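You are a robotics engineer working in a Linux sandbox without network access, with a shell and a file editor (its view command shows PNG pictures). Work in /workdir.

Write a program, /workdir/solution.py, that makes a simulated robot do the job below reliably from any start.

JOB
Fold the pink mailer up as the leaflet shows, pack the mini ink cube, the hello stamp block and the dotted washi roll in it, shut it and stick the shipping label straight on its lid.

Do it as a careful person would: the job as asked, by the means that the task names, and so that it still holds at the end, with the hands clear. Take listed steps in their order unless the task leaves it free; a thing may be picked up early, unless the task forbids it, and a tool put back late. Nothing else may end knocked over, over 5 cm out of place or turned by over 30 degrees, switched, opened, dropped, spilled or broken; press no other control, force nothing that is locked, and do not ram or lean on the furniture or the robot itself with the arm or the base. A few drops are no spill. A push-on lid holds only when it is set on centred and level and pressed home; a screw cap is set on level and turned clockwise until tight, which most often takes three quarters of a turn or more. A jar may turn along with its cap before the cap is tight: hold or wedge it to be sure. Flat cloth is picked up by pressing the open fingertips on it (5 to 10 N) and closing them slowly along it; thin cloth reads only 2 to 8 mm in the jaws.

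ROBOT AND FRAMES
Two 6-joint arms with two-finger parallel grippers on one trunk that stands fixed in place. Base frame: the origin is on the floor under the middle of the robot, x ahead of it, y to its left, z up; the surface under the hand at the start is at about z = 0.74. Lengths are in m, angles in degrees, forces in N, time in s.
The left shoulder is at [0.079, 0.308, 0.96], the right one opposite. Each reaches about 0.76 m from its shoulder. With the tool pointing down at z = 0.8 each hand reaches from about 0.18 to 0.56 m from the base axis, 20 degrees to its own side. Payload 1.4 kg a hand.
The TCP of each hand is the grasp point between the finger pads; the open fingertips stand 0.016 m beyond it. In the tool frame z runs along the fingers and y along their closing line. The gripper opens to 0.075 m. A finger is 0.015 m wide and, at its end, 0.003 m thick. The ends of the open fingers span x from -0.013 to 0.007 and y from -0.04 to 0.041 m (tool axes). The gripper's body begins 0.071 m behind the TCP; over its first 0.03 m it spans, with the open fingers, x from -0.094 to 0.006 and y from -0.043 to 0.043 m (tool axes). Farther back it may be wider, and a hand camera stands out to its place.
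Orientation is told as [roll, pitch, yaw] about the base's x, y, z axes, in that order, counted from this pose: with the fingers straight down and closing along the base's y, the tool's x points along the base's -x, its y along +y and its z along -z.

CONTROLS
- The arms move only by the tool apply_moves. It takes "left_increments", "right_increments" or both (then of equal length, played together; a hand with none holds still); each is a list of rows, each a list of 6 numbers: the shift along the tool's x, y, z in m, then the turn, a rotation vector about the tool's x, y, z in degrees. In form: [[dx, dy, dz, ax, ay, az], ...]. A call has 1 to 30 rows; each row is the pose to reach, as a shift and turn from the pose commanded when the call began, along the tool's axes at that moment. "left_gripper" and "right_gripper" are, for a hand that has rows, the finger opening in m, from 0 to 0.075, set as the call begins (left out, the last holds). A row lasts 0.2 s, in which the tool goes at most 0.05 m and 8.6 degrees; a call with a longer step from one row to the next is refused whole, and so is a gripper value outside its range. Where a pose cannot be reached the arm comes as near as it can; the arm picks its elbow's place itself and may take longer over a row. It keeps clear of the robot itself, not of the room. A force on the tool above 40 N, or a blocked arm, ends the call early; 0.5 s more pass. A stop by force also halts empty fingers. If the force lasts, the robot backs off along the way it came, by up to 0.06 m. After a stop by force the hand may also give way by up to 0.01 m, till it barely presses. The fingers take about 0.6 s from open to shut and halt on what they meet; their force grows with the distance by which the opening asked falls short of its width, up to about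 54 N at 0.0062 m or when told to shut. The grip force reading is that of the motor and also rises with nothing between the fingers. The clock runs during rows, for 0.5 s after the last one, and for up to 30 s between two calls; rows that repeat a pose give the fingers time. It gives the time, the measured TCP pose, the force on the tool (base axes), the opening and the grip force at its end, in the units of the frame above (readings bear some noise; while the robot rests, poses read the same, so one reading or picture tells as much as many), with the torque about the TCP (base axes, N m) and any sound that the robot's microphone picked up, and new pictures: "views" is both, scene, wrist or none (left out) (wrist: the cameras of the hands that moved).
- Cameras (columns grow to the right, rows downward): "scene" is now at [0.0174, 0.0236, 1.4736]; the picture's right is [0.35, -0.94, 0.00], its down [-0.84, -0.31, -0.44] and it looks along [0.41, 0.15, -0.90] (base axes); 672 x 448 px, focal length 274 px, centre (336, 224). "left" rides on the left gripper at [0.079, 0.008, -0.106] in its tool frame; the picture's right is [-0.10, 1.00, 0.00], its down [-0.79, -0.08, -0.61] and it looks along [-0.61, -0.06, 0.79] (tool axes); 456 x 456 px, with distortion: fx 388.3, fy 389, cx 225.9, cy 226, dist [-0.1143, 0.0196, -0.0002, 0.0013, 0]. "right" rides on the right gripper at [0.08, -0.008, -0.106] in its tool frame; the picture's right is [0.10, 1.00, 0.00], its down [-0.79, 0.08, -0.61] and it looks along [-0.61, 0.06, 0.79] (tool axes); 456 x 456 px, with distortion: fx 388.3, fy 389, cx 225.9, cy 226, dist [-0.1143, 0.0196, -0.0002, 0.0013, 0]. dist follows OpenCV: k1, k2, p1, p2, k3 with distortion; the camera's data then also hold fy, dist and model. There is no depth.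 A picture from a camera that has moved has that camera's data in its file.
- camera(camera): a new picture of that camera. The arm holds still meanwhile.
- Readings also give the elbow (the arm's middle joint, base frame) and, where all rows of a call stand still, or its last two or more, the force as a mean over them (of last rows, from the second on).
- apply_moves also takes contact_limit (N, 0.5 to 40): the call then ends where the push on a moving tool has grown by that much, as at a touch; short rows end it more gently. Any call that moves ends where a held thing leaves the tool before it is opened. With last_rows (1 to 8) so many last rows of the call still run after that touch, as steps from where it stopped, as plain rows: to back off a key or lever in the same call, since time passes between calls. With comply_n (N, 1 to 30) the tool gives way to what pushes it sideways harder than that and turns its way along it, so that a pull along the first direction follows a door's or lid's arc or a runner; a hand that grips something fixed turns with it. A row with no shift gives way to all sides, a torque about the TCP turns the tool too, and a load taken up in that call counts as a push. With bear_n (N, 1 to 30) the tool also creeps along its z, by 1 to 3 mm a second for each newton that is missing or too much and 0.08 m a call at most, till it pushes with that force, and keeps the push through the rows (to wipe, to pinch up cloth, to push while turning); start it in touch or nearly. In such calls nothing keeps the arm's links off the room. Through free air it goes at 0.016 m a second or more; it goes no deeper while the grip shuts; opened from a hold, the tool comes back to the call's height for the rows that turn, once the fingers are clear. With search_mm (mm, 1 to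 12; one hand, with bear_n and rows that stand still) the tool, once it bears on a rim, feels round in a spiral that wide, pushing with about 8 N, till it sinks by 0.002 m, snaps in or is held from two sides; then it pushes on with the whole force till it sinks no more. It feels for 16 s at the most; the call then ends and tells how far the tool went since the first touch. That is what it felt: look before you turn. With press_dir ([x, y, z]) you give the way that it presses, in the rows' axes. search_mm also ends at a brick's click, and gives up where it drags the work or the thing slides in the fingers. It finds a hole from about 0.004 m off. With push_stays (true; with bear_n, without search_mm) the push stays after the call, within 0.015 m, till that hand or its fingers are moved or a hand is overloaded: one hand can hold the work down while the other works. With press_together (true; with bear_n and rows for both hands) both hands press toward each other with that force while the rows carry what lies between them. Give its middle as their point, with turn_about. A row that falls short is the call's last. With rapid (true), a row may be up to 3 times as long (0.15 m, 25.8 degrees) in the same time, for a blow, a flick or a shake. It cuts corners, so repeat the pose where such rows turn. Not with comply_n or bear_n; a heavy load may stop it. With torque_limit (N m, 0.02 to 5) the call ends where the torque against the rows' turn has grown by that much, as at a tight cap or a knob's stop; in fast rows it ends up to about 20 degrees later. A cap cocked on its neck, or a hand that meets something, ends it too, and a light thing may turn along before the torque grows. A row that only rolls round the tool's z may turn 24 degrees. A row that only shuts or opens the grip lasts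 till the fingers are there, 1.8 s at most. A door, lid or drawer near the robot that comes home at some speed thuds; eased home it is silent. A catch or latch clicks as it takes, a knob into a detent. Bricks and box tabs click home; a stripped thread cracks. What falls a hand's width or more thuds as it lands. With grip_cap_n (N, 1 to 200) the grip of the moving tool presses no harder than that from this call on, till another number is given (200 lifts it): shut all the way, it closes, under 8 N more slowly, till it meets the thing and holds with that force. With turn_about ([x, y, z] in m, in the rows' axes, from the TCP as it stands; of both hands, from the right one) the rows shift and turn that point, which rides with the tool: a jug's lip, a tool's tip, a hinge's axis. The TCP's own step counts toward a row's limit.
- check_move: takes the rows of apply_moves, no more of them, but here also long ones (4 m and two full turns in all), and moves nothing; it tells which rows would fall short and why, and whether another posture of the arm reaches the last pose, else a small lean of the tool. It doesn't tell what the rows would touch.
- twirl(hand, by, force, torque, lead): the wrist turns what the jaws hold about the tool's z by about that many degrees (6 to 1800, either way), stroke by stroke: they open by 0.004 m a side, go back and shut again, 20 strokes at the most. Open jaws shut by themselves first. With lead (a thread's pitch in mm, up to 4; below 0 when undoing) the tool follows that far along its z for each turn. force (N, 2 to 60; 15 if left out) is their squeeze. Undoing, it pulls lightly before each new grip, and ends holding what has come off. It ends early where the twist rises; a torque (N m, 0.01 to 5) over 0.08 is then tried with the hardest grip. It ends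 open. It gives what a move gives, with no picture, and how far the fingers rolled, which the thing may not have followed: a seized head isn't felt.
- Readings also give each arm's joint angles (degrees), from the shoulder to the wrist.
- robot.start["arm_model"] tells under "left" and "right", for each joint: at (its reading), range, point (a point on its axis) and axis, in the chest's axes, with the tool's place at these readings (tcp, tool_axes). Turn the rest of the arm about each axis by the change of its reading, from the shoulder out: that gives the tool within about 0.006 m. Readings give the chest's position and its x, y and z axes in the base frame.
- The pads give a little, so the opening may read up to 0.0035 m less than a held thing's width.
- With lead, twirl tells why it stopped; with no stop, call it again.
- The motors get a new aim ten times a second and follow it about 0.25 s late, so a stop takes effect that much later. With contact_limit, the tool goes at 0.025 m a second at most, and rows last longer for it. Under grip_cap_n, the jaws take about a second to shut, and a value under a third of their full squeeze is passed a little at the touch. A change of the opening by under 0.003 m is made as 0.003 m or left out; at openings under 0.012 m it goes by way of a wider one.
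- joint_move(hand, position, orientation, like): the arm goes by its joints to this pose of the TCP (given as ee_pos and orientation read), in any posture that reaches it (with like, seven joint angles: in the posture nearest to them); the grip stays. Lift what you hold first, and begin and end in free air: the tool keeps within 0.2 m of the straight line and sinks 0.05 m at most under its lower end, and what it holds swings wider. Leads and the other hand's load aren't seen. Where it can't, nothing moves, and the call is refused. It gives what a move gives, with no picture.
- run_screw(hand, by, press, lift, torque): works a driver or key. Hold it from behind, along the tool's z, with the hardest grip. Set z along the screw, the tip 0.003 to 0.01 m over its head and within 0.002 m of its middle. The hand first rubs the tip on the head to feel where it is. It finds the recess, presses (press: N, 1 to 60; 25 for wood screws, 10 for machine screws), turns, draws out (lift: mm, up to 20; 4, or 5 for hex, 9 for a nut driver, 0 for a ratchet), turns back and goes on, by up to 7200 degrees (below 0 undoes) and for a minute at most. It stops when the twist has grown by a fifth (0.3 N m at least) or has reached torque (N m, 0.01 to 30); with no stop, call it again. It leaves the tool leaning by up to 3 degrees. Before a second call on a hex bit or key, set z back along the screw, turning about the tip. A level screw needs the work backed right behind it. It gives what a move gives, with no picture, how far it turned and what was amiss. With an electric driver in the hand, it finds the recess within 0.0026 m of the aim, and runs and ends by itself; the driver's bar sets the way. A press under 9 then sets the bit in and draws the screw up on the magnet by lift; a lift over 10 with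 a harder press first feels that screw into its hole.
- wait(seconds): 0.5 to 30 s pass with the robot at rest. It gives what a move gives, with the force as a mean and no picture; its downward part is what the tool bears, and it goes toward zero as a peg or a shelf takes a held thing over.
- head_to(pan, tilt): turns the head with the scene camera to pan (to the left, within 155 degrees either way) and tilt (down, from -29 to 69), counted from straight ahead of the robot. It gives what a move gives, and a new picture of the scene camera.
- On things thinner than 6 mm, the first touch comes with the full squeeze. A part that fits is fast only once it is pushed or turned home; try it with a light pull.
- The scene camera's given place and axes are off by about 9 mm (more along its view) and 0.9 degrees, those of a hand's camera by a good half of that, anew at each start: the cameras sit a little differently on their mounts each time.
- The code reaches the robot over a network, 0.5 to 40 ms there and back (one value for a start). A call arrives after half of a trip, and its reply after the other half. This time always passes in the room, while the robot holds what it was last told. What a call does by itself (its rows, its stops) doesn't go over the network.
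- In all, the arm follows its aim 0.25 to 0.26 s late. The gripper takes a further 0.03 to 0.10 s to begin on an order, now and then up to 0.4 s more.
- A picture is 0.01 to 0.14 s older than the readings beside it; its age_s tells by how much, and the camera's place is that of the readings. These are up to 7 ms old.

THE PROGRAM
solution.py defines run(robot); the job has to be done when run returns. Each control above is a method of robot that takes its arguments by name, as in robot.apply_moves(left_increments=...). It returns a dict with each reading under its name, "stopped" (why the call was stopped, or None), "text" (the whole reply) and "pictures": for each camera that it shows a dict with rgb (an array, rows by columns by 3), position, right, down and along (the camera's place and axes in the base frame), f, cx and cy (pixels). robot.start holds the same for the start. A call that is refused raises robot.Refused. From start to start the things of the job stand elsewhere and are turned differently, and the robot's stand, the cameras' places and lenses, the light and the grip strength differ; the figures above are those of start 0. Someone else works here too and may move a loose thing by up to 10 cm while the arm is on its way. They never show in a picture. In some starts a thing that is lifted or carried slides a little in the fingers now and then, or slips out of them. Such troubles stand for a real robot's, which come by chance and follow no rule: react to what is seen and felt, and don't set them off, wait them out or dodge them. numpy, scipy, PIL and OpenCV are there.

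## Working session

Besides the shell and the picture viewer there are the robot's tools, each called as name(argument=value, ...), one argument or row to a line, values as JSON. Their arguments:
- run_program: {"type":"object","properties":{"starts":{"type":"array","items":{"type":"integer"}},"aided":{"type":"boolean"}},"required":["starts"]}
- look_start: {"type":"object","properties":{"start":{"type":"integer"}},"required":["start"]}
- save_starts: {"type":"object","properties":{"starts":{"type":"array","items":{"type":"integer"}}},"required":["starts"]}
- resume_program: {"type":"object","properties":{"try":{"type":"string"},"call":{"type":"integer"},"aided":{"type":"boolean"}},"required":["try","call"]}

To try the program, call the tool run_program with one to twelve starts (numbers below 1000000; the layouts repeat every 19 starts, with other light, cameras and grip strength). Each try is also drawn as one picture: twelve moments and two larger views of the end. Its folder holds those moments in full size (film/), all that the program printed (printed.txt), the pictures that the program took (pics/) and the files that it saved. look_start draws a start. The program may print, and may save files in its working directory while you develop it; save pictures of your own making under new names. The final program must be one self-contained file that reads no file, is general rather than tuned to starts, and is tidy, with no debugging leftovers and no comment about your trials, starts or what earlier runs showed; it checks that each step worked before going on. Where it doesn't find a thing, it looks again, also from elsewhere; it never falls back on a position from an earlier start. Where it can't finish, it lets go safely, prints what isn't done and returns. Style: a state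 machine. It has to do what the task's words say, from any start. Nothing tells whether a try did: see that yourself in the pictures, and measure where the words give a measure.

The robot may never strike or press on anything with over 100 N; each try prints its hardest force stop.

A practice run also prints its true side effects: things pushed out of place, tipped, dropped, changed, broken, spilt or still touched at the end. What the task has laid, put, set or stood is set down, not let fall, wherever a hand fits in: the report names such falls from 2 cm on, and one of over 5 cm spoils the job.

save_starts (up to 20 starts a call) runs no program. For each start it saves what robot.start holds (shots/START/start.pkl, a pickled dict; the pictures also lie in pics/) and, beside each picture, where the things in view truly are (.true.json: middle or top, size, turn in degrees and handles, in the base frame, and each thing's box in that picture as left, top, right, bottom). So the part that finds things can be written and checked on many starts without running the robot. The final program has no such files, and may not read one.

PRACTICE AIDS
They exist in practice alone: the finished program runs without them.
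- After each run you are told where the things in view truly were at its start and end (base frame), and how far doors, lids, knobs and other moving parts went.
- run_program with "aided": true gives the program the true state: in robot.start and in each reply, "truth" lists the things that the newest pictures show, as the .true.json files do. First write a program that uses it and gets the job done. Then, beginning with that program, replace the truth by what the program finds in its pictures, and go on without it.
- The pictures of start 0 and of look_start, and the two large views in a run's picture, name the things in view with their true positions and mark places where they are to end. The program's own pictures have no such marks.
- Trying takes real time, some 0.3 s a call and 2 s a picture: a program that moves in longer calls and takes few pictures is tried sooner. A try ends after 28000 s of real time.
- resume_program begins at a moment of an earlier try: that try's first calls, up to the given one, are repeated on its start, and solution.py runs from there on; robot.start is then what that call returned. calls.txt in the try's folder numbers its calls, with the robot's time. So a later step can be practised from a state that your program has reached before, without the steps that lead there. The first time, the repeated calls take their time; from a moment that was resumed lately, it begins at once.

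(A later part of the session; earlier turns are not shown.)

resume_program(
  try="125_start9518",
  call=784,
)

```text
start 9518: the program ran to its end; ended at 1107 s after 2 calls; force stops 2, the hardest at 40 N; side effects: km label is still touched; picture: runs/126_start9518/film.png
truly, at the start (base frame, m): pink mailer middle [0.47, 0.014, 0.75], turned -100.0 degrees; mini ink cube middle [0.478, 0.261, 0.758], turned -173.0 degrees; pink mailer inside top [0.474, 0.013, 0.752], turned -100.0 degrees; hello stamp block middle [0.599, 0.241, 0.758], turned -39.0 degrees; dotted washi roll middle [0.341, 0.332, 0.757], turned 127.0 degrees; shipping label middle [0.537, -0.295, 0.824], turned -90.0 degrees; pink mailer left front ear middle [0.413, 0.128, 0.75], turned to -0.0 degrees (shut 90.0, open 0.0); pink mailer right front ear middle [0.376, -0.073, 0.75], turned to -0.0 degrees (shut 90.0, open 0.0); pink mailer left inner wall middle [0.501, 0.18, 0.75], turned to -0.0 degrees (shut 90.0, open 0.0); pink mailer left wall top middle [0.495, 0.151, 0.75], turned to -0.0 degrees (shut 90.0, open 0.0); pink mailer left outer wall middle [0.49, 0.122, 0.75], turned to 0.0 degrees (shut 90.0, open 0.0); pink mailer front wall middle [0.394, 0.028, 0.75], turned to 0.0 degrees (shut 90.0, open 0.0); pink mailer right wall top middle [0.445, -0.124, 0.75], turned to -0.0 degrees (shut 90.0, open 0.0); pink mailer right inner wall middle [0.439, -0.152, 0.75], turned to -0.0 degrees (shut 90.0, open 0.0); pink mailer right outer wall middle [0.45, -0.094, 0.75], turned to 0.0 degrees (shut 90.0, open 0.0); pink mailer left back ear middle [0.564, 0.1, 0.75], turned to 0.0 degrees (shut 90.0, open 0.0)
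truly, at the end (base frame, m): pink mailer middle [0.393, 0.023, 0.75], turned -90.0 degrees; mini ink cube middle [0.373, 0.051, 0.761], turned -179.0 degrees; pink mailer inside top [0.397, 0.023, 0.752], turned -90.0 degrees; hello stamp block middle [0.375, -0.008, 0.761], turned 0.0 degrees; dotted washi roll middle [0.42, 0.027, 0.76], turned 133.0 degrees; shipping label middle [0.394, 0.003, 0.807], turned -89.0 degrees; pink mailer lid middle [0.393, 0.023, 0.801], turned to 91.5 degrees (shut 90.0, open 0.0); pink mailer tuck flap middle [0.344, 0.023, 0.776], turned to 88.0 degrees (shut 90.0, open 0.0); pink mailer front wall middle [0.341, 0.023, 0.777], turned to 89.4 degrees (shut 90.0, open 0.0); pink mailer back wall middle [0.444, 0.023, 0.777], turned to 91.1 degrees (shut 90.0, open 0.0); pink mailer right wall top middle [0.394, -0.057, 0.804], turned to 87.8 degrees (shut 90.0, open 0.0); pink mailer right lid wing middle [0.394, -0.047, 0.782], turned to 94.9 degrees (shut 90.0, open 0.0); pink mailer right back ear middle [0.422, -0.057, 0.775], turned to 89.4 degrees (shut 90.0, open 0.0); pink mailer right inner wall middle [0.394, -0.053, 0.778], turned to 91.5 degrees (shut 90.0, open 0.0); pink mailer right front ear middle [0.364, -0.057, 0.776], turned to 89.4 degrees (shut 90.0, open 0.0); pink mailer right outer wall middle [0.394, -0.061, 0.777], turned to 89.5 degrees (shut 90.0, open 0.0)
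truly, parts that move: pink mailer left front ear turns from 90 (shut) to 0 (open) degrees: -0 at the start, -0 to 152.5 on the way, 89.4 at the end; pink mailer right front ear turns from 90 (shut) to 0 (open) degrees: -0 at the start, -0 to 155.4 on the way, 89.4 at the end; pink mailer left inner wall turns from 90 (shut) to 0 (open) degrees: -0 at the start, -0 to 110.4 on the way, 85.3 at the end; pink mailer left wall top turns from 90 (shut) to 0 (open) degrees: -0 at the start, -0 to 98.8 on the way, 93.9 at the end; pink mailer left outer wall turns from 90 (shut) to 0 (open) degrees: 0 at the start, 0 to 90.5 on the way, 89.5 at the end; pink mailer front wall turns from 90 (shut) to 0 (open) degrees: 0 at the start, 0 to 91.3 on the way, 89.4 at the end; pink mailer right wall top turns from 90 (shut) to 0 (open) degrees: -0 at the start, -0.2 to 98.6 on the way, 87.8 at the end; pink mailer right inner wall turns from 90 (shut) to 0 (open) degrees: -0 at the start, -0 to 110.4 on the way, 91.5 at the end
time: 1104.5 | left_ee_pos: [0.4217, 0.0096, 0.8228] | left_orientation: [-6.7, -9.5, -91.4] | left_wrist_force: [-2.7, 1.9, 10.1] | left_finger_gap: 0.0 | left_joint angles: [38.9, 56.2, 0.0, 56.6, 66.8, 78.4, -53.1] | right_ee_pos: [0.3497, 0.0066, 0.8212] | right_orientation: [-40.9, 5.3, 81.7] | right_wrist_force: [1.4, 1.7, 0.0] | right_finger_gap: 0.0104 | right_joint angles: [63.2, 42.5, 0.0, 94.8, 32.1, 130.0, -24.3] | right hand out of reach, approached as far as the arm can: row 2 (row 2: the arm would meet the other arm; short by 0.004 m and 0.0 degrees) | right joints allow a turn about the tool's z of: [0.0, -90.0] | stops so far: 2, the hardest at 40 N
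time: 1105.6 | left_ee_pos: [0.4217, 0.0096, 0.8228] | left_orientation: [-6.7, -9.5, -91.4] | left_wrist_force: [-1.2, 1.7, 11.2] | left_mean force: [-1.9, 1.72, 10.81] | left_finger_gap: 0.0 | left_joint angles: [38.9, 56.2, 0.0, 56.6, 66.8, 78.4, -53.1] | right_ee_pos: [0.3497, 0.0066, 0.8212] | right_orientation: [-40.9, 5.3, 81.7] | right_wrist_force: [1.7, 1.3, 0.0] | right_mean force: [1.17, 1.65, 0.1] | right_finger_gap: 0.0104 | right_joint angles: [63.2, 42.5, 0.0, 94.8, 32.1, 130.0, -24.3] | right joints allow a turn about the tool's z of: [0.0, -90.0] | stops so far: 2, the hardest at 40 N
time: 1106.8 | left_ee_pos: [0.4217, 0.0096, 0.8228] | left_orientation: [-6.7, -9.5, -91.4] | left_wrist_force: [-2.1, 1.9, 10.0] | left_mean force: [-1.67, 1.76, 10.81] | left_finger_gap: 0.0 | left_joint angles: [38.9, 56.2, 0.0, 56.6, 66.8, 78.4, -53.1] | right_ee_pos: [0.3497, 0.0066, 0.8212] | right_orientation: [-40.9, 5.3, 81.7] | right_wrist_force: [1.4, 1.1, -0.3] | right_mean force: [1.17, 1.55, -0.39] | right_finger_gap: 0.0104 | right_joint angles: [63.2, 42.5, 0.0, 94.8, 32.1, 130.0, -24.3] | right joints allow a turn about the tool's z of: [0.0, -90.0] | stops so far: 2, the hardest at 40 N
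```

resume_program(
  try="125_start380010",
  call=602,
)

```text
start 380010: the program ran to its end; ended at 886 s after 2 calls; force stops 0; side effects: km stamp is still touched; picture: runs/127_start380010/film.png
truly, at the start (base frame, m): pink mailer middle [0.254, -0.219, 0.75], turned -132.0 degrees; mini ink cube middle [0.367, 0.056, 0.758], turned -145.0 degrees; pink mailer inside top [0.257, -0.221, 0.752], turned -132.0 degrees; hello stamp block middle [0.507, -0.019, 0.758], turned 69.0 degrees; dotted washi roll middle [0.536, -0.205, 0.757], turned -79.0 degrees; shipping label middle [0.038, -0.501, 0.824], turned -135.0 degrees; pink mailer right lid wing middle [0.309, -0.39, 0.75], turned to 0.0 degrees (shut 90.0, open 0.0); pink mailer left front ear middle [0.265, -0.091, 0.75], turned to -0.0 degrees (shut 90.0, open 0.0); mailer leaflet middle [0.481, -0.501, 0.873], turned -135.0 degrees; pink mailer left wall top middle [0.347, -0.114, 0.75], turned to -0.0 degrees (shut 90.0, open 0.0); pink mailer left inner wall middle [0.366, -0.093, 0.75], turned to -0.0 degrees (shut 90.0, open 0.0); pink mailer left outer wall middle [0.327, -0.136, 0.75], turned to 0.0 degrees (shut 90.0, open 0.0); pink mailer right back ear middle [0.243, -0.346, 0.75], turned to 0.0 degrees (shut 90.0, open 0.0); pink mailer tuck flap middle [0.424, -0.37, 0.75], turned to -0.0 degrees (shut 90.0, open 0.0); pink mailer lid middle [0.37, -0.321, 0.75], turned to -0.0 degrees (shut 90.0, open 0.0); pink mailer front wall middle [0.196, -0.167, 0.75], turned to 0.0 degrees (shut 90.0, open 0.0)
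truly, at the end (base frame, m): pink mailer middle [0.373, -0.094, 0.75], turned -99.0 degrees; mini ink cube middle [0.358, -0.064, 0.761], turned -10.0 degrees; pink mailer inside top [0.377, -0.095, 0.752], turned -99.0 degrees; hello stamp block middle [0.27, -0.403, 0.788], turned -57.0 degrees; dotted washi roll middle [0.398, -0.097, 0.76], turned -110.0 degrees; shipping label middle [0.038, -0.501, 0.824], turned -135.0 degrees; green project mat middle [0.252, -0.27, 0.744], turned -135.0 degrees; mailer leaflet middle [0.481, -0.502, 0.873], turned -135.0 degrees; label feeder middle [0.07, -0.534, 0.786], turned -135.0 degrees; pink mailer right wall top middle [0.359, -0.173, 0.804], turned to 87.0 degrees (shut 90.0, open 0.0); pink mailer right inner wall middle [0.36, -0.169, 0.778], turned to 92.2 degrees (shut 90.0, open 0.0); pink mailer right lid wing middle [0.41, -0.193, 0.854], turned to 0.4 degrees (shut 90.0, open 0.0); pink mailer front wall middle [0.322, -0.085, 0.777], turned to 89.4 degrees (shut 90.0, open 0.0); pink mailer back wall middle [0.424, -0.102, 0.777], turned to 89.4 degrees (shut 90.0, open 0.0); pink mailer lid middle [0.425, -0.103, 0.853], turned to -1.1 degrees (shut 90.0, open 0.0); pink mailer left wall top middle [0.386, -0.015, 0.803], turned to 94.4 degrees (shut 90.0, open 0.0)
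truly, parts that move: pink mailer right lid wing turns from 90 (shut) to 0 (open) degrees: 0 at the start, 0 to 0.4 on the way, 0.4 at the end; pink mailer left front ear turns from 90 (shut) to 0 (open) degrees: -0 at the start, -0 to 156.9 on the way, 89.4 at the end; pink mailer left wall top turns from 90 (shut) to 0 (open) degrees: -0 at the start, -0.2 to 99.3 on the way, 94.4 at the end; pink mailer left inner wall turns from 90 (shut) to 0 (open) degrees: -0 at the start, -0 to 110.1 on the way, 84.8 at the end; pink mailer left outer wall turns from 90 (shut) to 0 (open) degrees: 0 at the start, 0 to 90.5 on the way, 89.5 at the end; pink mailer right back ear turns from 90 (shut) to 0 (open) degrees: 0 at the start, -23.7 to 151.9 on the way, 89.4 at the end; pink mailer tuck flap turns from 90 (shut) to 0 (open) degrees: -0 at the start, -0 to 1.8 on the way, 0.6 at the end; pink mailer lid turns from 90 (shut) to 0 (open) degrees: -0 at the start, -1.4 to 11.4 on the way, -1.1 at the end
time: 883.3 | left_ee_pos: [0.2726, 0.2714, 0.9643] | left_orientation: [-0.9, 0.5, 1.8] | left_wrist_force: [2.9, -1.4, 1.1] | left_finger_gap: 0.0747 | left_joint angles: [5.4, -2.6, 0.0, 110.8, 72.1, 89.0, 7.3] | right_ee_pos: [0.2632, -0.3984, 0.7972] | right_orientation: [-1.4, -28.4, -53.6] | right_wrist_force: [2.2, -1.4, -0.7] | right_finger_gap: 0.0336 | right_joint angles: [-19.2, -4.5, 0.0, 157.4, 3.9, 106.8, 31.3] | right hand out of reach, approached as far as the arm can: row 8 (row 8: the arm would meet the robot's body; short by 0.003 m and 1.0 degrees) | right joints allow a turn about the tool's z of: [60.0, 0.0]
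time: 884.5 | left_ee_pos: [0.2726, 0.2714, 0.9643] | left_orientation: [-0.9, 0.5, 1.8] | left_wrist_force: [1.7, -1.3, 0.5] | left_mean force: [1.87, -0.49, 0.33] | left_finger_gap: 0.0747 | left_joint angles: [5.4, -2.6, 0.0, 110.8, 72.1, 89.0, 7.3] | right_ee_pos: [0.2634, -0.398, 0.7975] | right_orientation: [-1.4, -28.4, -53.5] | right_wrist_force: [2.9, -1.7, -0.9] | right_mean force: [2.13, -1.51, -1.43] | right_finger_gap: 0.0336 | right_joint angles: [-19.0, -4.7, 0.0, 157.4, 3.9, 106.8, 31.4] | right joints allow a turn about the tool's z of: [60.0, 0.0]
time: 885.6 | left_ee_pos: [0.2726, 0.2714, 0.9643] | left_orientation: [-0.9, 0.5, 1.8] | left_wrist_force: [2.8, -0.5, 1.0] | left_mean force: [1.57, -0.49, 0.53] | left_finger_gap: 0.0747 | left_joint angles: [5.4, -2.6, 0.0, 110.8, 72.1, 89.0, 7.3] | right_ee_pos: [0.2634, -0.398, 0.7975] | right_orientation: [-1.4, -28.4, -53.5] | right_wrist_force: [2.7, -1.0, -0.8] | right_mean force: [2.11, -1.36, -1.17] | right_finger_gap: 0.0336 | right_joint angles: [-19.0, -4.7, 0.0, 157.4, 3.9, 106.8, 31.4] | right joints allow a turn about the tool's z of: [60.0, 0.0]
```

```bash
cd /workdir && dev/py dev/build.py final && dev/py dev/build.py lib && cat dev/dry.py | head -60; sed -n 1,42p src/30_vision.py; cd dev; ./py clk.py leave_label,hold_label 117 118 121 | cut -c1-150
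```

```text
"""dry.py LAYOUT.. : the program on ideal arms and ideal sight; reports tight reach / clearance"""
import lib; from lib import *; from lay import LAY
lib._print=lambda *a,**k:OUT.append('!! '+' '.join(map(str,a))); OUT=[]; LOW=[]; REC=[]
import builtins,os
def reply_for(qs,gaps):
    r={'stopped':None,'time':0}
    for h,q in qs.items():
        P=Chain(h,q).pose; r[h+'_ee_pos']=(place(P,-16*EZ)+749*EZ)/1000; r[h+'_orientation']=Rotation.from_matrix(P[:3,:3]@DOWN).as_euler('xyz',degrees=True)
        r[h+'_joint angles']=np.insert(q,2,0); r[h+'_finger_gap']=gaps[h]/1000; r[h+'_grasp_force']=7
    return r
class Fake:
    Refused=KeyError
    def __init__(s): s.q={h:solve_arm(h,stance((270,330*SIDE[h],200),180))[0] for h in HANDS}; s.g={h:75 for h in HANDS}; s.start=reply_for(s.q,s.g)
    def __getattr__(s,n): return lambda **k:reply_for(s.q,s.g)
def dry(lay,dpose=(0,0,0)):
    F=Fake(); job=Job(F); room=job.room; tr=job.tracker; L=LAY[lay]; W={}; OUT.clear()
    lab=lying(*L['shipping label']); room.mat=lying(*L['green project mat']) if 'green project mat' in L else lab@frame((-17,315,0)); room.label.pose=lab
    for t in room.items: x,y,a=L[THINGS[t.tint]]; t.pose=lying(x,y,a-90)
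    room.furnish(); tr.put_box(*L['pink mailer'],1,1)
    fx=room.fixed; m=place(inverse(room.mat),fx); plate=(fx[:,0]<153)&(fx[:,2]>54)&(np.abs(fx[:,1])<426); parts={'plate':fx[plate],'leaf':fx[(m[:,0]>232)&~plate],'feeder':fx[(m[:,0]<=232)&~plate]}
    Body.view=lambda s,n:None; Body.settle=lambda *a,**k:None; Body.get_in_step=lambda *a:None; Room.sees=lambda r,t,v:not(t is r.label and F.g[job.worker.name]<5)
    def look(s,hands=HANDS,bent=None):
        for c,a in (bent or {}).items(): tr.expect(c,a)
        return [None]*3
    Room.look=look
    def note(k,v,lim):
        key=f'{job.state}/{names()} {k}'
        if v<min(lim,W.get(key,99)): W[key]=v
    def names():
        f=sys._getframe(); o=[]
        while f:
            if f.f_globals is lib.__dict__: o.append(f.f_code.co_name)
            f=f.f_back
        o=o[::-1]; return o[2]+('>' if 'travel' in o else '')
    def play(s,paths,pushes=None,grips=None,**o):
        F.g.update(grips or {})
        for h,p in paths.items():
            ot=OTHER[h]; P=dict(parts,hh=skin(arm_lumps(ot,s.chain(ot,F.q[ot]),F.g[ot]),16)); qs=list(p)[::-2]
            if job.state not in('make_room','pack'):
                P['item']=np.vstack([t.points() for t in room.items])
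                if job.state not in('square_up','take_label'):
                    for q in qs: c=place(inverse(tr.box)@s.chain(h,q).pose,hand_shape(h,round(F.g[h]))[2]); LOW.extend(c[c[:,2]<24])
            if '>' not in names() and job.state not in('make_room','square_up','take_label') and names()not in('pick','put_aside'): REC.append((job.state+'/'+names(),h,[inverse(tr.box)@s.chain(h,q).pose for q in list(p)[::-4]],F.g[h]))
            for k,pts in P.items():
                for q in qs:
                    ch=s.chain(h,q); low=place(ch.pose,hand_shape(h,round(F.g[h]))[2][16:])[:,2].min(); ch.pose[2,3]+=500; ch.points[:,2]+=500
                    note(h[0]+'-'+k,clearance(h,ch,F.g[h],pts+500*EZ),12 if k=='plate' else 5); note(h[0]+'-mat',low,5)
            for q in qs: note(h[0]+'-room',solve_arm(h,Chain(h,q).pose)[1],3.1)
            pu=np.atleast_2d((pushes or {}).get(h,np.zeros(3))).astype(float)
            for i in range(len(p)-1,-1,-2):
                if norm(pu[min(i,len(pu)-1)])<2.5: continue
                ch=Chain(h,p[i]+give_for(h,p[i],pu[min(i,len(pu)-1)])); note(h[0]+'-CMDplate',clearance(h,ch,F.g[h],parts['plate']),14); note(h[0]+'-CMDhh',clearance(h,ch,F.g[h],P['hh']),int(os.environ.get('HH',4)))
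            F.q[h]=s.arms[h].goal=p[-1]
        s.reply=reply_for(F.q,F.g)
    Body.play=play
    def grip(s,h,gap,**k):
        s.clicked=True; f=sys._getframe(1).f_locals; F.g[h]=gap or (2*f['item'].half[1] if 'item' in f else 2); s.reply=reply_for(F.q,F.g)
    Body.grip=grip
    job.state='make_room'; t0=time.time(); last=plan_of(tr.box); ip=[t.pose for t in room.items]
    while job.state and not job.failures and job.state not in os.environ.get('UNTIL','finish').split(','):
# ---------------------------------------------------------------------------------------------
# The robot's own shape, as convex lumps

CAMERA_MOUNT = {
    "left": frame((78.92, 7.38, -121.79), turn((-28.412, -31.349, 91.751))),
    "right": frame((80.97, -7.25, -122.88), turn((-30.532, -27.698, 81.105))),
}
FINGER_LUMPS = (  # x, z and thickness
    ((6, 0, 1.8), (-6, 0, 1.8), (7, -25, 6), (-30, -25, 7)),
    ((7, -25, 6), (-30, -25, 7), (8, -62, 21), (-55, -50, 18), (8, -80, 21), (-55, -80, 24)),
    ((-55, -50, 18), (-55, -80, 24), (-92, -66, 29), (-92, -80, 29)),
)
BASE_PLATE = ((-75, 152), (-425, 425), (55, 146))


def drum(a, b, radius):
    u = unit(cross(b - a, vec(0.37, 0.59, 0.71)))
    angles = np.arange(0, 360, 36)
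    ring = radius * (np.outer(cos(angles), u) + np.outer(sin(angles), cross(unit(b - a), u)))
    return np.vstack([a + ring, b + ring])


def hand_lumps(hand, pose, gap):
    eye = CAMERA_MOUNT[hand][:3, 3] + (2, 0, -8)
    lumps = [[(x, s * (gap / 2 + y), z) for x, z, thick in lump for y in (0, thick)]
             for lump in FINGER_LUMPS for s in (1, -1)]
    lumps += [lattice((-94, 8), (-gap / 2 - 29, gap / 2 + 29), (-74, -88)), lattice((-94, 8), (-44, 44), (-76, -102)),
              drum(vec(-44, 0, -100), vec(-44, 0, -215), 31), lattice((-92, -70), (-16, 16), (-100, -122)),
              eye + lattice((-15, 15), (-12, 12), (-15, 15)), drum(eye, vec(-20, 0, -130), 5)]
    return [place(pose, lump) for lump in lumps]


def arm_drums(hand, chain):
    """Ends and radius of the arm's motors and tubes."""
    p, across = chain.points, chain.axes[2]
    outward = SIDE[hand] * chain.axes[4]
    knuckle = p[2] + 60 * turn(-(90 - FOREARM_BEND) * across) @ chain.ways[2]
    return [(p[4] + 30 * outward, p[4] + 102 * outward, 33), (p[3] + 10 * outward, p[4] + 10 * outward, 42),
            (p[3] - 45 * across, p[3] + 45 * across, 36), (knuckle, p[3], 40),
            (knuckle - 52 * across, knuckle + 52 * across, 42), (p[2] - 52 * across, p[2] + 52 * across, 42),
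            (p[1], p[2], 42)]

117_start211 pressl[30 10  8] leaver[14 14 16]
117_start212 pressl[30  9  4] leaver[17 13 21]
117_start213 pressl[30  7  2] leaver[20  7 18]
117_start215 pressl[30  0 -3] leaver[27  1 10]
117_start219 pressl[30  4  1] leaver[30  6 22]
117_start220 pressl[30 14 10] leaver[14 19 25]
117_start221 pressl[30 17 14] leaver[19  0  5]
117_start222 pressl[30 10  9] leaver[21 16 25]
118_start223 pressl[30  8  4] leaver[26 10 17]
118_start224 pressl[30 21 18] leaver[23 24 30]
118_start225 pressl[30 17 15] leaver[20 13 19]
118_start226 pressl[30 14 11] leaver[13 13 18]
118_start227 pressl[30 18 14] leaver[30 20 30]
118_start228 pressl[30 11  8] leaver[18  8 12]
118_start229 pressl[30 10  7] leaver[15 16 24]
118_start230 pressl[30 11  8] leaver[19 13 17]
118_start231 pressl[30  9  5] leaver[11 12 23]
118_start232 pressl[30  7  3] leaver[23  8 18]
118_start233 pressl[30  4  3] leaver[24  7 22]
118_start238 pressl[30 29 25] leaver[26 30 30]
121_start234 pressl[30  2 -2] leaver[20  2 11]
121_start235 pressl[30  3  1] leaver[20  5 18]
121_start236 pressl[30 -2 -4] leaver[18 -3 16]
121_start237 pressl[30 20 18] leaver[ 2 21 26]
121_start239 pressl[30 13 12] leaver[ 7 21 27]
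121_start240 pressl[30 16 13] leaver[15 -2  2]
121_start241 pressl[30 10  8] leaver[17 16 23]
121_start242 pressl[30  7  4] leaver[28 10 20]
121_start243 pressl[30 18 17] leaver[12 16 23]
121_start244 pressl[30 14 10] leaver[12 19 24]
121_start245 pressl[30 15 12] leaver[12 18 24]
121_start246 pressl[30 17 14] leaver[30  7 20]
```

```bash
cd /workdir && ls runs/126_start9518/film; cat dev/at.py | head -30; cat dev/mv.py | head -12
```

```text
00_0s.png
01_41s.png
02_90s.png
03_129s.png
04_181s.png
05_252s.png
06_400s.png
07_552s.png
08_682s.png
09_798s.png
10_989s.png
11_1107s.png
"""job_at(RUN,CALL): an offline Job restored from a checkpoint"""
import lib; from lib import *; from mv import *
_p=lib._print; import dry; lib._print=_p
def job_at(run,n):
    d=rundir(run); _,ck=pickle.load(open(d+f'/c{n:04d}.pkl','rb')); F=dry.Fake()
    for m in moves(d):
        if m[0]<=n: F.q[m[2]]=m[4]
    F.start=dry.reply_for(F.q,F.g); job=Job(F); load_job(job,ck); return job
"""mv.py RUN FROM TO [x,y,z] : a tool point's place per move"""
import sys,glob,pickle
from lib import *
def moves(d):
    f=open(d+'/moves.pkl','rb')
    while True:
        try: yield pickle.load(f)
        except EOFError: return
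def rundir(r): r=str(r); return glob.glob('/workdir/runs/%03d_%s'%(int(r.split('.')[0]),'start'+r.split('.')[1] if '.' in r else '*'))[0]
def tracker_at(d,n):
    fs=sorted(glob.glob(d+'/u*.pkl')); fs=[f for f in fs if int(f[-8:-4])<=n] or fs[:1]
    return unplain(pickle.load(open(fs[-1],'rb'))['post'])
```

View /workdir/runs/126_start9518/film.png

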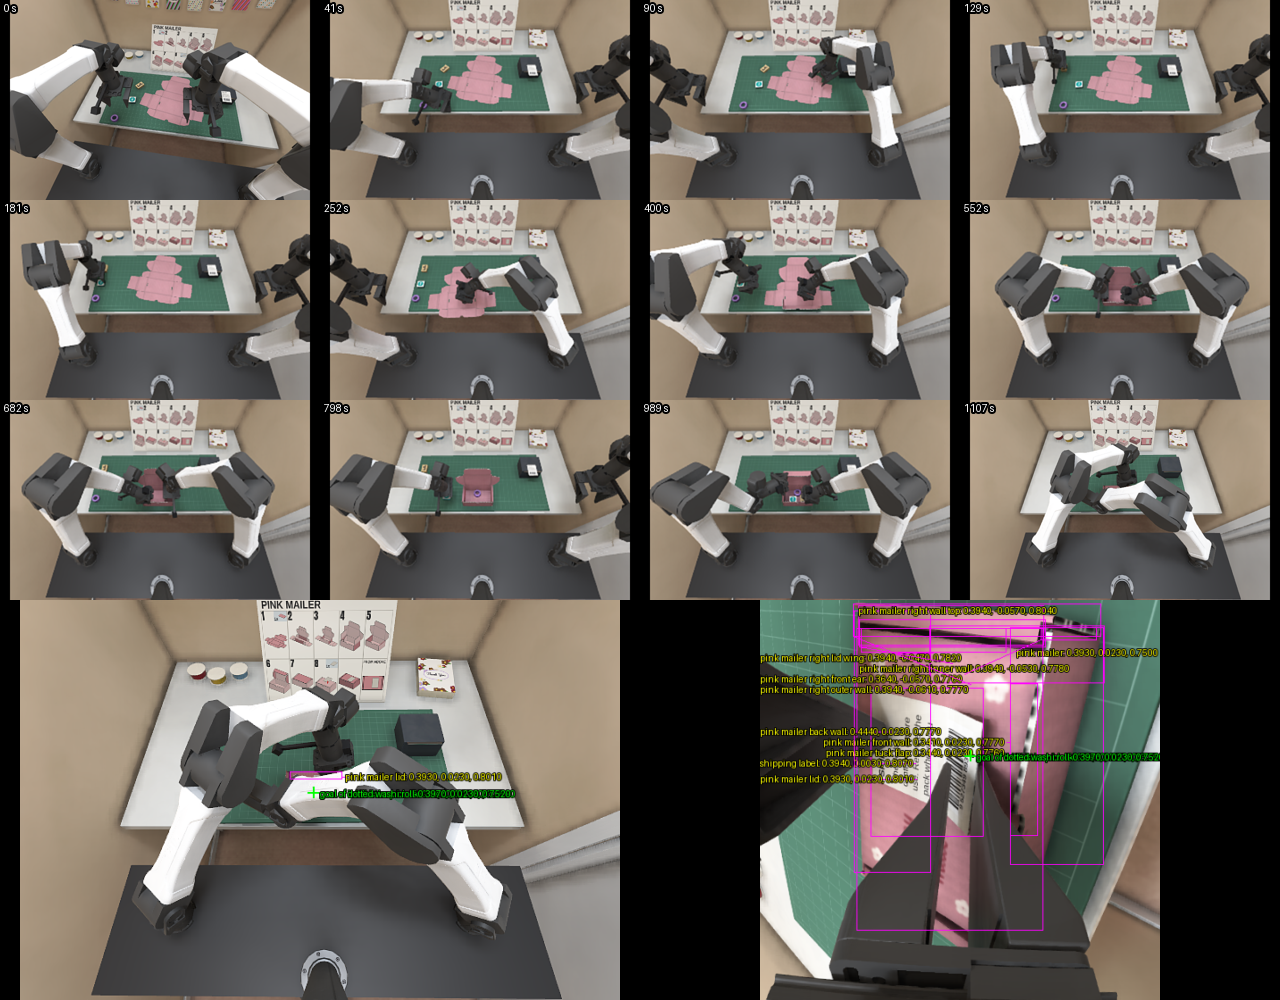

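```bash
cd /workdir/dev && cat > lab1.py <<'E'
from lib import *
names=['f1a','f1b','f2a','f2b','f3a','f3b','rail','body','motor','post','cam','rod','w5','w4','w3','fore','kn','elb','upper']
def pairs(ql,qr,gl=0,gr=10):
    from scipy.spatial import cKDTree
    A=[skin([l],4) for l in arm_lumps('left',Chain('left',ql),gl)]; B=[skin([l],4) for l in arm_lumps('right',Chain('right',qr),gr)]
    T=[cKDTree(b) for b in B]
    return sorted((round(t.query(a)[0].min()),names[i],names[j]) for i,a in enumerate(A) for j,t in enumerate(T))[:5]
if __name__=='__main__':
    ql=vec(38.9,56.2,56.6,66.8,78.4,-53.1); qr=vec(63.2,42.5,94.8,32.1,130,-24.3)
    print(pairs(ql,qr)); print(pairs(ql+give_for('left',ql,-11*EZ),qr))
    print(Chain('left',ql).pose, Chain('right',qr).pose)
    import glob
    from mv import *
    for r in ['121.236','121.240','117.221','117.215','121.234','92.137']:
        last={}
        for n,w,h,a,q,wf in moves(rundir(r)):
            last[h]=(solve_arm(h,unplain(a).command)[0],q)
            if w.endswith('leave_label'): print(r,n,pairs(last['left'][1],last['right'][0])[:3],pairs(last['left'][0],last['right'][0])[:3],last['left'][1].round(),last['right'][1].round())
E
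./py lab1.py
```

```text
[(21, 'elb', 'fore'), (22, 'elb', 'w3'), (36, 'upper', 'w3'), (38, 'body', 'body'), (43, 'upper', 'fore')]
[(8, 'elb', 'fore'), (8, 'elb', 'w3'), (26, 'upper', 'w3'), (27, 'body', 'f2b'), (29, 'body', 'f1b')]
[[  0.    1.   -0.1 419.6]
 [  1.   -0.   -0.2   7. ]
 [ -0.2  -0.1  -1.   58.4]
 [  0.    0.    0.    1. ]] [[ -0.1  -0.8   0.6 360.2]
 [ -1.    0.   -0.2   3.6]
 [  0.1  -0.7  -0.8  60.3]
 [  0.    0.    0.    1. ]]
121.236 719 [(20, 'body', 'body'), (24, 'body', 'f2b'), (26, 'body', 'rail')] [(0, 'body', 'f2b'), (8, 'body', 'f1b'), (9, 'f2b', 'f1b')] [ 46.  45.  76.  47.  79. -43.] [ 65.  35. 107.  28. 131. -27.]
121.236 720 [(56, 'elb', 'fore'), (61, 'upper', 'w5'), (65, 'elb', 'w3')] [(39, 'body', 'f1b'), (44, 'elb', 'fore'), (45, 'body', 'f2b')] [ 46.  45.  76.  47.  79. -43.] [ 73.  34. 109.  34. 132. -17.]
121.240 689 [(39, 'body', 'body'), (41, 'body', 'f2b'), (43, 'upper', 'w3')] [(23, 'body', 'f2b'), (25, 'body', 'f1b'), (31, 'f2b', 'f1b')] [ 31.  35.  94.  49.  75. -59.] [ 71.  50.  78.  35. 128. -24.]
121.240 690 [(3, 'upper', 'w5'), (31, 'upper', 'w4'), (42, 'upper', 'w3')] [(0, 'upper', 'w5'), (25, 'upper', 'w4'), (38, 'upper', 'w3')] [ 31.  35.  94.  49.  75. -59.] [ 78.  48.  81.  40. 129. -16.]
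117.221 699 [(40, 'body', 'body'), (41, 'body', 'f2b'), (44, 'upper', 'w3')] [(24, 'body', 'f2b'), (25, 'body', 'f1b'), (32, 'f2b', 'f1b')] [ 31.  37.  92.  51.  76. -60.] [ 71.  49.  78.  35. 128. -24.]
117.221 700 [(6, 'upper', 'w5'), (31, 'upper', 'w4'), (41, 'upper', 'w3')] [(1, 'upper', 'w5'), (25, 'upper', 'w4'), (37, 'upper', 'w3')] [ 31.  37.  92.  51.  76. -60.] [ 77.  48.  82.  39. 129. -16.]
117.215 654 [(13, 'body', 'body'), (18, 'body', 'rail'), (22, 'body', 'f2b')] [(1, 'body', 'f2b'), (9, 'f2b', 'f1b'), (13, 'body', 'body')] [ 41.  44.  79.  53.  76. -49.] [ 66.  45.  89.  41. 131. -29.]
117.215 655 [(39, 'elb', 'fore'), (40, 'upper', 'w3'), (44, 'upper', 'w4')] [(28, 'elb', 'fore'), (32, 'upper', 'w3'), (34, 'upper', 'fore')] [ 41.  44.  79.  53.  76. -49.] [ 73.  45.  91.  47. 132. -20.]
121.234 687 [(13, 'body', 'body'), (19, 'body', 'rail'), (23, 'body', 'f2b')] [(2, 'body', 'f2b'), (11, 'body', 'body'), (11, 'f2b', 'f1b')] [ 41.  43.  81.  52.  76. -47.] [ 66.  43.  94.  38. 131. -30.]
121.234 688 [(49, 'elb', 'fore'), (52, 'upper', 'w3'), (53, 'upper', 'w4')] [(39, 'elb', 'fore'), (45, 'body', 'f1b'), (45, 'upper', 'w3')] [ 41.  43.  81.  52.  76. -47.] [ 73.  43.  95.  44. 131. -21.]
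92.137 701 [(20, 'body', 'body'), (27, 'body', 'rail'), (28, 'body', 'f2b')] [(4, 'body', 'f2b'), (14, 'body', 'rail'), (15, 'body', 'body')] [ 33.  35.  94.  45.  75. -61.] [ 68.  65.  49.  65. 130. -10.]
92.137 702 [(0, 'upper', 'w3'), (0, 'upper', 'w4'), (1, 'upper', 'fore')] [(0, 'upper', 'fore'), (0, 'upper', 'w3'), (0, 'upper', 'w4')] [ 33.  35.  94.  45.  75. -61.] [ 74.  64.  53.  68. 130.  -3.]
92.137 716 [(9, 'body', 'body'), (17, 'body', 'f2b'), (17, 'body', 'rail')] [(0, 'body', 'f2b'), (1, 'f2b', 'f1b'), (1, 'rail', 'f2b')] [ 33.  32.  99.  38.  77. -57.] [ 70.  66.  52.  65. 129. -10.]
92.137 717 [(0, 'upper', 'w3'), (8, 'upper', 'w4'), (11, 'upper', 'fore')] [(0, 'upper', 'w3'), (0, 'upper', 'w4'), (1, 'upper', 'fore')] [ 33.  32.  99.  38.  77. -57.] [ 74.  63.  55.  67. 130.  -4.]
92.137 732 [(1, 'body', 'body'), (8, 'body', 'rail'), (11, 'body', 'f2b')] [(0, 'body', 'body'), (0, 'body', 'rail'), (1, 'body', 'f2b')] [ 34.  31. 101.  38.  77. -59.] [ 71.  63.  57.  60. 129. -15.]
92.137 733 [(4, 'upper', 'w3'), (17, 'upper', 'w4'), (22, 'upper', 'fore')] [(0, 'upper', 'w3'), (9, 'upper', 'w4'), (12, 'upper', 'fore')] [ 34.  31. 101.  38.  77. -59.] [ 73.  60.  62.  60. 131.  -8.]
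92.137 746 [(5, 'body', 'body'), (12, 'body', 'f2b'), (13, 'body', 'rail')] [(0, 'body', 'f2b'), (1, 'f2b', 'f1b'), (1, 'f2b', 'f2b')] [ 34.  31. 101.  38.  77. -59.] [ 71.  66.  52.  65. 129. -10.]
92.137 747 [(0, 'upper', 'w3'), (8, 'upper', 'w4'), (11, 'upper', 'fore')] [(0, 'upper', 'w3'), (0, 'upper', 'w4'), (2, 'upper', 'fore')] [ 34.  31. 101.  38.  77. -59.] [ 74.  64.  54.  67. 130.  -3.]
```

```bash
cd /workdir/dev && grep -h "== .* leave_label" ../runs/121_start246/log.txt ../runs/121_start240/log.txt; cat > lab2.py <<'E'
from at import *
import re
d=rundir('121.246'); n=int(re.search(r'== (\d+) leave_label',open(d+'/log.txt').read()).group(1))
job=job_at('121.246',n); room=job.room; body=job.body; tr=job.tracker
tr.state[:17]=0; tr.state[29:46]=0
def far(hand,chain,pts):
    least=99
    for a,b,radius in arm_drums(hand,chain)[:4]:
        along=(pts-a)@unit(b-a); beside=norm(pts-a-np.outer(along,unit(b-a)))-radius
        least=np.maximum(np.maximum(-along,along-norm(b-a)),beside).min(initial=least)
    return least
for x,y,yaw in [(393,23,0),(400,0,0),(400,50,0),(380,50,0),(360,0,0),(360,30,0),(360,60,0),(350,60,3),(370,75,-3),(360,-50,0)]:
    tr.put_box(x,y,yaw,1,1); box=tr.box; style=label_style(room,box)
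    if not style: print(x,y,'no style'); continue
    H=job.hands['left']; spot=LABEL_PLACE+26*EX
    q0=body.joints_for('right',box@laying(style,10))[0]; pts=skin(arm_lumps('right',body.chain('right',q0),0),20)
    rows=[]
    for cs,lean,tow in lattice((90,112,135),(15,28,40,47),(90,72,58,45)):
        q,sp=body.joints_for('left',H.world(stance(spot,cs,(lean,tow),at=(6,0,0))))
        ch=body.chain('left',q); L=arm_lumps('left',ch,0); el=skin(L[-3:-1],12); up=skin(L[-1:],12)
        r=[min(sp,30),clearance('left',ch,0,pts),clearance('left',ch,0,room.fixed)]
        for tw in (0,10,20):
            cs_=[body.chain('right',body.joints_for('right',box@laying((style[0],style[1]-style[0]*tw*b/52),10,0,b,10))[0]) for b in (22,52)]
            r+=[min(far('right',c,el) for c in cs_),min(far('right',c,up) for c in cs_),min(clearance('right',c,10,room.base) for c in cs_)]
        rows.append((min(r[:3]),(cs,lean,tow),r))
    print((x,y,yaw),style)
    for m,k,r in sorted(rows,key=lambda t:-t[0])[:5]: print('   ',np.int_(k),np.int_(r[:3]),np.int_(r[3:6]),np.int_(r[6:9]),np.int_(r[9:]))
E
./py lab2.py
```

```text
== 749 leave_label right f0 t=1046.0
== 680 leave_label right f0 t=980.3
(393, 23, 0) (-1, -10)
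    [112  47  72] [30 27 30] [54 52 30] [58 55 30] [60 55 30]
    [135  47  72] [30 26 30] [40 41 30] [46 48 30] [45 48 30]
    [90 47 72] [30 26 30] [68 60 30] [63 58 30] [75 65 30]
    [112  40  72] [30 25 30] [55 51 30] [52 52 30] [61 55 30]
    [90 40 72] [30 25 30] [66 54 30] [59 55 30] [75 64 30]
(400, 0, 0) (-1, -10)
    [112  47  72] [30 30 30] [45 51 30] [53 57 30] [52 57 30]
    [90 47 72] [30 28 30] [57 65 30] [60 67 30] [68 68 30]
    [135  47  72] [30 26 30] [49 42 30] [46 46 30] [36 53 30]
    [90 40 72] [30 25 30] [57 62 30] [61 62 30] [68 67 30]
    [112  40  72] [30 24 30] [41 51 30] [44 55 30] [52 55 30]
(400, 50, 0) (-1, -10)
    [112  47  72] [30 28 30] [55 41 30] [46 42 30] [60 50 30]
    [135  47  72] [30 26 30] [40 37 30] [46 40 30] [45 41 30]
    [90 47 72] [30 26 30] [63 46 30] [60 48 30] [72 62 30]
    [90 40 72] [30 25 30] [58 43 30] [61 48 30] [64 66 30]
    [112  40  72] [30 24 30] [50 39 30] [48 40 30] [62 51 30]
(380, 50, 0) (-1, -10)
    [90 28 58] [27 27 30] [35 26 30] [47 33 30] [45 44 30]
    [135  47  72] [30 26 30] [57 40 30] [50 43 30] [61 44 30]
    [90 47 72] [30 26 30] [73 47 30] [72 48 30] [75 60 30]
    [90 40 58] [24 30 30] [39 30 30] [43 34 30] [52 37 30]
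    [112  28  58] [24 28 30] [26 23 30] [38 27 30] [38 32 30]
(360, 0, 0) (-1, -10)
    [90 47 58] [29 30 30] [47 40 20] [54 45 18] [51 53 18]
    [112  47  72] [30 29 30] [74 54 20] [76 63 18] [76 67 18]
    [90 40 58] [30 29 30] [52 41 20] [55 48 18] [57 52 18]
    [90 28 58] [29 27 30] [50 40 20] [46 47 18] [60 49 18]
    [112  40  58] [27 30 30] [36 33 20] [45 37 18] [42 46 18]
(360, 30, 0) (-1, -10)
    [90 28 58] [30 30 30] [48 36 20] [59 43 19] [53 45 18]
    [90 40 58] [30 29 30] [54 35 20] [53 43 19] [66 44 18]
    [112  28  58] [28 28 30] [40 32 20] [47 39 19] [51 37 18]
    [112  47  72] [30 28 30] [79 45 20] [70 56 19] [83 56 18]
    [90 47 58] [28 30 30] [56 33 20] [49 41 19] [61 43 18]
(360, 60, 0) (-1, -10)
    [90 40 58] [29 30 30] [51 29 19] [62 33 19] [53 38 18]
    [112  28  58] [29 28 30] [40 22 19] [51 27 19] [50 33 18]
    [90 28 58] [30 27 30] [50 25 19] [60 30 19] [61 43 18]
    [112  40  58] [26 30 30] [42 25 19] [48 31 19] [53 30 18]
    [90 15 45] [26 27 30] [24 16 19] [34 24 19] [47 39 18]
(350, 60, 3) (-1, -10)
    [90 47 58] [30 30 30] [71 26 10] [64 37 11] [78 39 12]
    [112  40  58] [30 30 30] [62 26 10] [59 34 11] [71 35 12]
    [112  47  58] [30 30 30] [60 23 10] [54 32 11] [67 37 12]
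    [90 40 58] [30 29 30] [69 29 10] [70 41 11] [70 41 12]
    [112  28  58] [30 28 30] [57 26 10] [66 38 11] [57 38 12]
(370, 75, -3) (-1, 0)
    [90 40 72] [30 30 30] [72 33 28] [75 48 26] [75 52 23]
    [90 47 72] [30 30 30] [68 33 28] [70 47 26] [72 51 23]
    [112  47  72] [30 30 30] [58 27 28] [68 41 26] [59 46 23]
    [135  40  72] [30 30 30] [50 25 28] [60 37 26] [53 43 23]
    [135  47  72] [30 30 30] [57 22 28] [58 34 26] [50 44 23]
(360, -50, 0) (-1, -10)
    [90 47 58] [29 30 30] [54 48 19] [42 55 19] [52 72 18]
    [90 40 58] [28 30 30] [51 47 19] [43 51 19] [44 66 18]
    [135  47  72] [30 26 30] [75 63 19] [63 71 19] [72 84 18]
    [112  40  72] [30 24 30] [63 61 19] [72 70 19] [64 80 18]
    [90 28 58] [24 27 30] [34 38 19] [40 40 19] [35 49 18]
```

```bash
cd /workdir/dev && sed -n 1,26p ../src/58_strokes.py; cat > lab3.py <<'E'
exec(open('lab2.py').read().split('for x,y,yaw in')[0])
import collections
R=collections.defaultdict(list)
for x,y,yaw in [(400,0,0),(400,50,0),(360,0,0),(360,60,0),(370,75,-3),(373,-94,-9)]:
    tr.put_box(x,y,yaw,1,1); box=tr.box; style=label_style(room,box)
    H=job.hands['left']; spot=LABEL_PLACE+26*EX
    q0=body.joints_for('right',box@laying(style,10))[0]; pts=skin(arm_lumps('right',body.chain('right',q0),0),10)
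    cs_=[body.chain('right',body.joints_for('right',box@laying(style,10,0,b,10))[0]) for b in (0,22,52)]
    for cs,lean,tow in lattice((70,90,112),(15,28,40,47),(90,72,58,45,30)):
        q,sp=body.joints_for('left',H.world(stance(spot,cs,(lean,tow),at=(6,0,0))))
        ch=body.chain('left',q); L=arm_lumps('left',ch,0); el=skin(L[-3:-1],8); up=skin(L[-1:],12); asked=Chain('left',q+give_for('left',q,-11*EZ))
        R[(int(cs),int(lean),int(tow))].append([min(sp,30),clearance('left',ch,0,pts),clearance('left',asked,0,pts),min(far('right',c,el) for c in cs_),min(far('right',c,up) for c in cs_)])
for k,v in R.items():
    if np.min(v,axis=0)[1]>12: print(k,np.int_(np.min(v,axis=0)),' '.join(str(np.int_(r)) for r in v))
E
./py lab3.py
```

```text
# ---------------------------------------------------------------------------------------------
# Holding the mailer still

def hold_floor(hand):
    press_on(hand, "floor", [stance((0, 42, CARD), 90, (35, 90), at=(6, 0, 0))], 56, 24)


def hold_floor_middle(hand):
    press_on(hand, "floor's middle", [stance((0, 18, CARD), 90, (40, 90), at=(6, 0, 0))], 56, 24)


def hold_side_wall(hand):
    poses = [stance((-10, 110, CARD), side, (36, side), at=(6, 0, 0)) for side in (100, 90, 110)]
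    press_on(hand, "side wall", poses, 40, 26)


def hold_side_flap(hand):
    poses = [stance((-12, 172, CARD), side, (38, side), at=(6, 0, 0)) for side in range(105, 131, 5)]
    press_on(hand, "side flap", poses, 30, 18)


def hold_wall_top(hand):
    press_on(hand, "wall top", [stance((10, 79, 56.5), 190, (31, 90))], 0, 17, inward=0.07)


def hold_label(hand):
(70, 28, 58) [-10  12   1  -6  -3] [23 21 14 32 39] [26 21 15 37 30] [30 21 14 59 49] [30 21 16 57 31] [30 16 12 65 30] [-10  12   1  -6  -3]
(70, 28, 45) [ 0 16  5 -4  6] [ 5 30 24 -4 11] [13 30 25  7 15] [19 30 24 34 34] [23 30 25 36 21] [20 25 25 45 19] [ 0 16  5  1  6]
(70, 28, 30) [  0  15   1 -16   0] [  3  29  19 -11   5] [  3  30  21 -16   0] [ 2 30 30  0 10] [10 30 30  8  9] [ 7 30 30 17  5] [ 0 15  1 -2  6]
(70, 40, 58) [ -7  18   4 -11   1] [23 24 21 30 42] [23 24 22 38 31] [30 24 21 64 48] [30 24 22 60 32] [26 22 18 54 26] [ -7  18   4 -11   1]
(70, 40, 45) [ 0 18 10 -3  4] [ 3 30 30  8  6] [ 3 30 30  3 10] [13 30 30 25 27] [15 30 30 31 19] [ 9 30 30 26  9] [ 0 18 10 -3  4]
(70, 40, 30) [ 0 15 11 -2  1] [ 3 29 27  2  7] [ 3 30 30 -1  7] [ 3 30 30  6 12] [ 3 30 30  4  7] [ 3 30 30 13  1] [ 0 15 11 -2  1]
(70, 47, 72) [28 13  1 48 37] [30 13  2 69 74] [30 13  2 71 50] [30 14  1 92 62] [30 13  1 86 46] [28 15  5 76 37] [30 14  3 48 65]
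(70, 47, 58) [ 0 24  7 -9  6] [21 27 24 35 38] [19 27 25 36 32] [30 28 24 59 47] [29 27 25 60 34] [21 28 20 45 24] [ 0 24  7 -9  6]
(70, 47, 45) [  0  22   5 -11   4] [ 3 30 30  9  8] [ 3 30 30  3 12] [ 7 30 30 25 21] [ 8 30 30 25 15] [ 3 30 30 26  6] [  0  22   5 -11   4]
(90, 28, 72) [ 4 20  8  5 23] [30 22  9 46 50] [30 21  9 46 36] [30 22  8 69 55] [30 22  9 66 36] [30 24 14 73 35] [ 4 20 11  5 23]
(90, 28, 58) [-25  12   5  -8  -5] [18 28 21 15 29] [23 27 20 22 22] [29 28 21 48 40] [30 27 22 47 25] [28 29 25 54 23] [-25  12   5  -8  -5]
(90, 28, 45) [  1  22  12 -11  -2] [  1  30  17 -11  -2] [ 8 30 29 -7  5] [15 30 30 21 24] [20 30 30 24 17] [17 30 30 32 12] [ 3 22 12  5 19]
(90, 28, 30) [  1  22  10 -19  -4] [  1  28  14 -14  -3] [  2  29  18 -19  -3] [ 2 30 29 -9  4] [ 7 30 30 -5  1] [ 3 30 30  5 -4] [ 3 22 10  2 19]
(90, 40, 72) [21 21 13 29 33] [30 21 14 56 62] [30 21 15 58 43] [30 21 13 82 57] [30 21 14 76 39] [30 25 20 71 33] [21 21 15 29 48]
(90, 40, 58) [-23  16   1 -15   1] [18 29 29 22 26] [19 29 30 24 24] [30 29 29 50 41] [29 29 30 50 29] [23 30 30 42 20] [-23  16   1 -15   1]
(90, 40, 45) [ 2 26 20 -8  0] [ 2 30 25 -2  0] [ 3 30 30 -8  3] [ 8 30 30 16 15] [12 30 30 19 14] [ 6 30 30 17  3] [ 2 26 20 13 14]
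(90, 40, 30) [-21  17  15 -24 -29] [ 2 30 27  0 -2] [ 2 30 30 -6  4] [ 3 30 30  7  8] [ 3 30 30 -1  3] [-21  17  15 -24 -29] [ 2 26 17 13 14]
(90, 47, 72) [29 22 17 39 33] [30 23 18 57 65] [30 22 18 63 46] [30 23 17 82 59] [30 23 17 80 43] [30 27 24 66 33] [29 22 18 39 55]
(90, 47, 58) [ 3 28 18  9 15] [15 30 30 28 21] [15 30 30 20 25] [29 30 30 44 40] [26 30 30 49 29] [18 30 30 39 15] [ 3 28 18  9 18]
(90, 47, 45) [ 2 29 16 -3  1] [ 3 30 24 -3  1] [ 3 30 30 -2  5] [ 3 30 30 14 10] [ 4 30 30 14  8] [ 3 30 30 23  3] [ 2 29 16  6 14]
(112, 28, 72) [-8 16  7 -8 -2] [30 21 11 35 44] [30 21 14 39 31] [30 21 14 64 47] [30 21 15 60 32] [30 25 15 63 27] [-8 16  7 -8 -2]
(112, 28, 45) [  0  18   9 -18 -12] [  0  26  16 -12 -12] [  3  30  21 -18  -4] [11 30 29  3 14] [17 30 30 15 12] [13 30 30 19  4] [ 9 18  9 13 32]
(112, 28, 30) [  0  17   7 -17 -12] [  0  23  13 -13 -12] [  3  27  16 -17  -5] [ 3 30 30 -4  0] [  3  30  30 -15  -2] [  2  30  30  -5 -10] [ 9 17  7 11 32]
(112, 40, 72) [ 7 24 18 23 24] [30 24 20 41 51] [30 24 20 50 39] [30 25 19 70 52] [30 25 18 69 37] [30 26 25 59 29] [ 7 24 21 23 24]
(112, 40, 58) [-36  12   0 -17   0] [ 7 30 30  7  8] [15 30 30 10 18] [27 30 30 33 33] [26 30 30 40 25] [20 30 30 31 12] [-36  12   0 -17   0]
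(112, 40, 45) [  0  23  12 -15  -9] [  0  29  12 -15  -9] [  3  30  30 -10  -3] [ 3 30 30  3  0] [ 8 30 30  9  6] [ 3 30 30 15 -4] [ 9 23 20 29 30]
(112, 40, 30) [  0  22  14 -18 -11] [  0  30  14 -12 -11] [  3  30  28 -18  -1] [ 3 30 30  5  1] [ 3 30 30 -3  0] [ 3 30 30  7 -4] [ 8 22 17 22 29]
(112, 47, 72) [14 25 24 35 27] [30 27 25 45 51] [30 25 26 52 41] [30 25 25 70 54] [30 25 24 72 39] [30 26 30 54 27] [14 25 27 35 35]
(112, 47, 58) [-38  14   0 -16   2] [ 4 30 25 -3  3] [10 30 30  7  9] [26 30 30 39 31] [23 30 30 39 20] [15 30 30 37 11] [-38  14   0 -16   2]
(112, 47, 45) [  1  24  13 -17  -5] [  1  28  13 -17  -5] [ 2 30 30 -2 -3] [ 3 30 30  2  5] [ 2 30 30  2  0] [ 3 30 30 15  0] [ 9 24 26 26 27]
```

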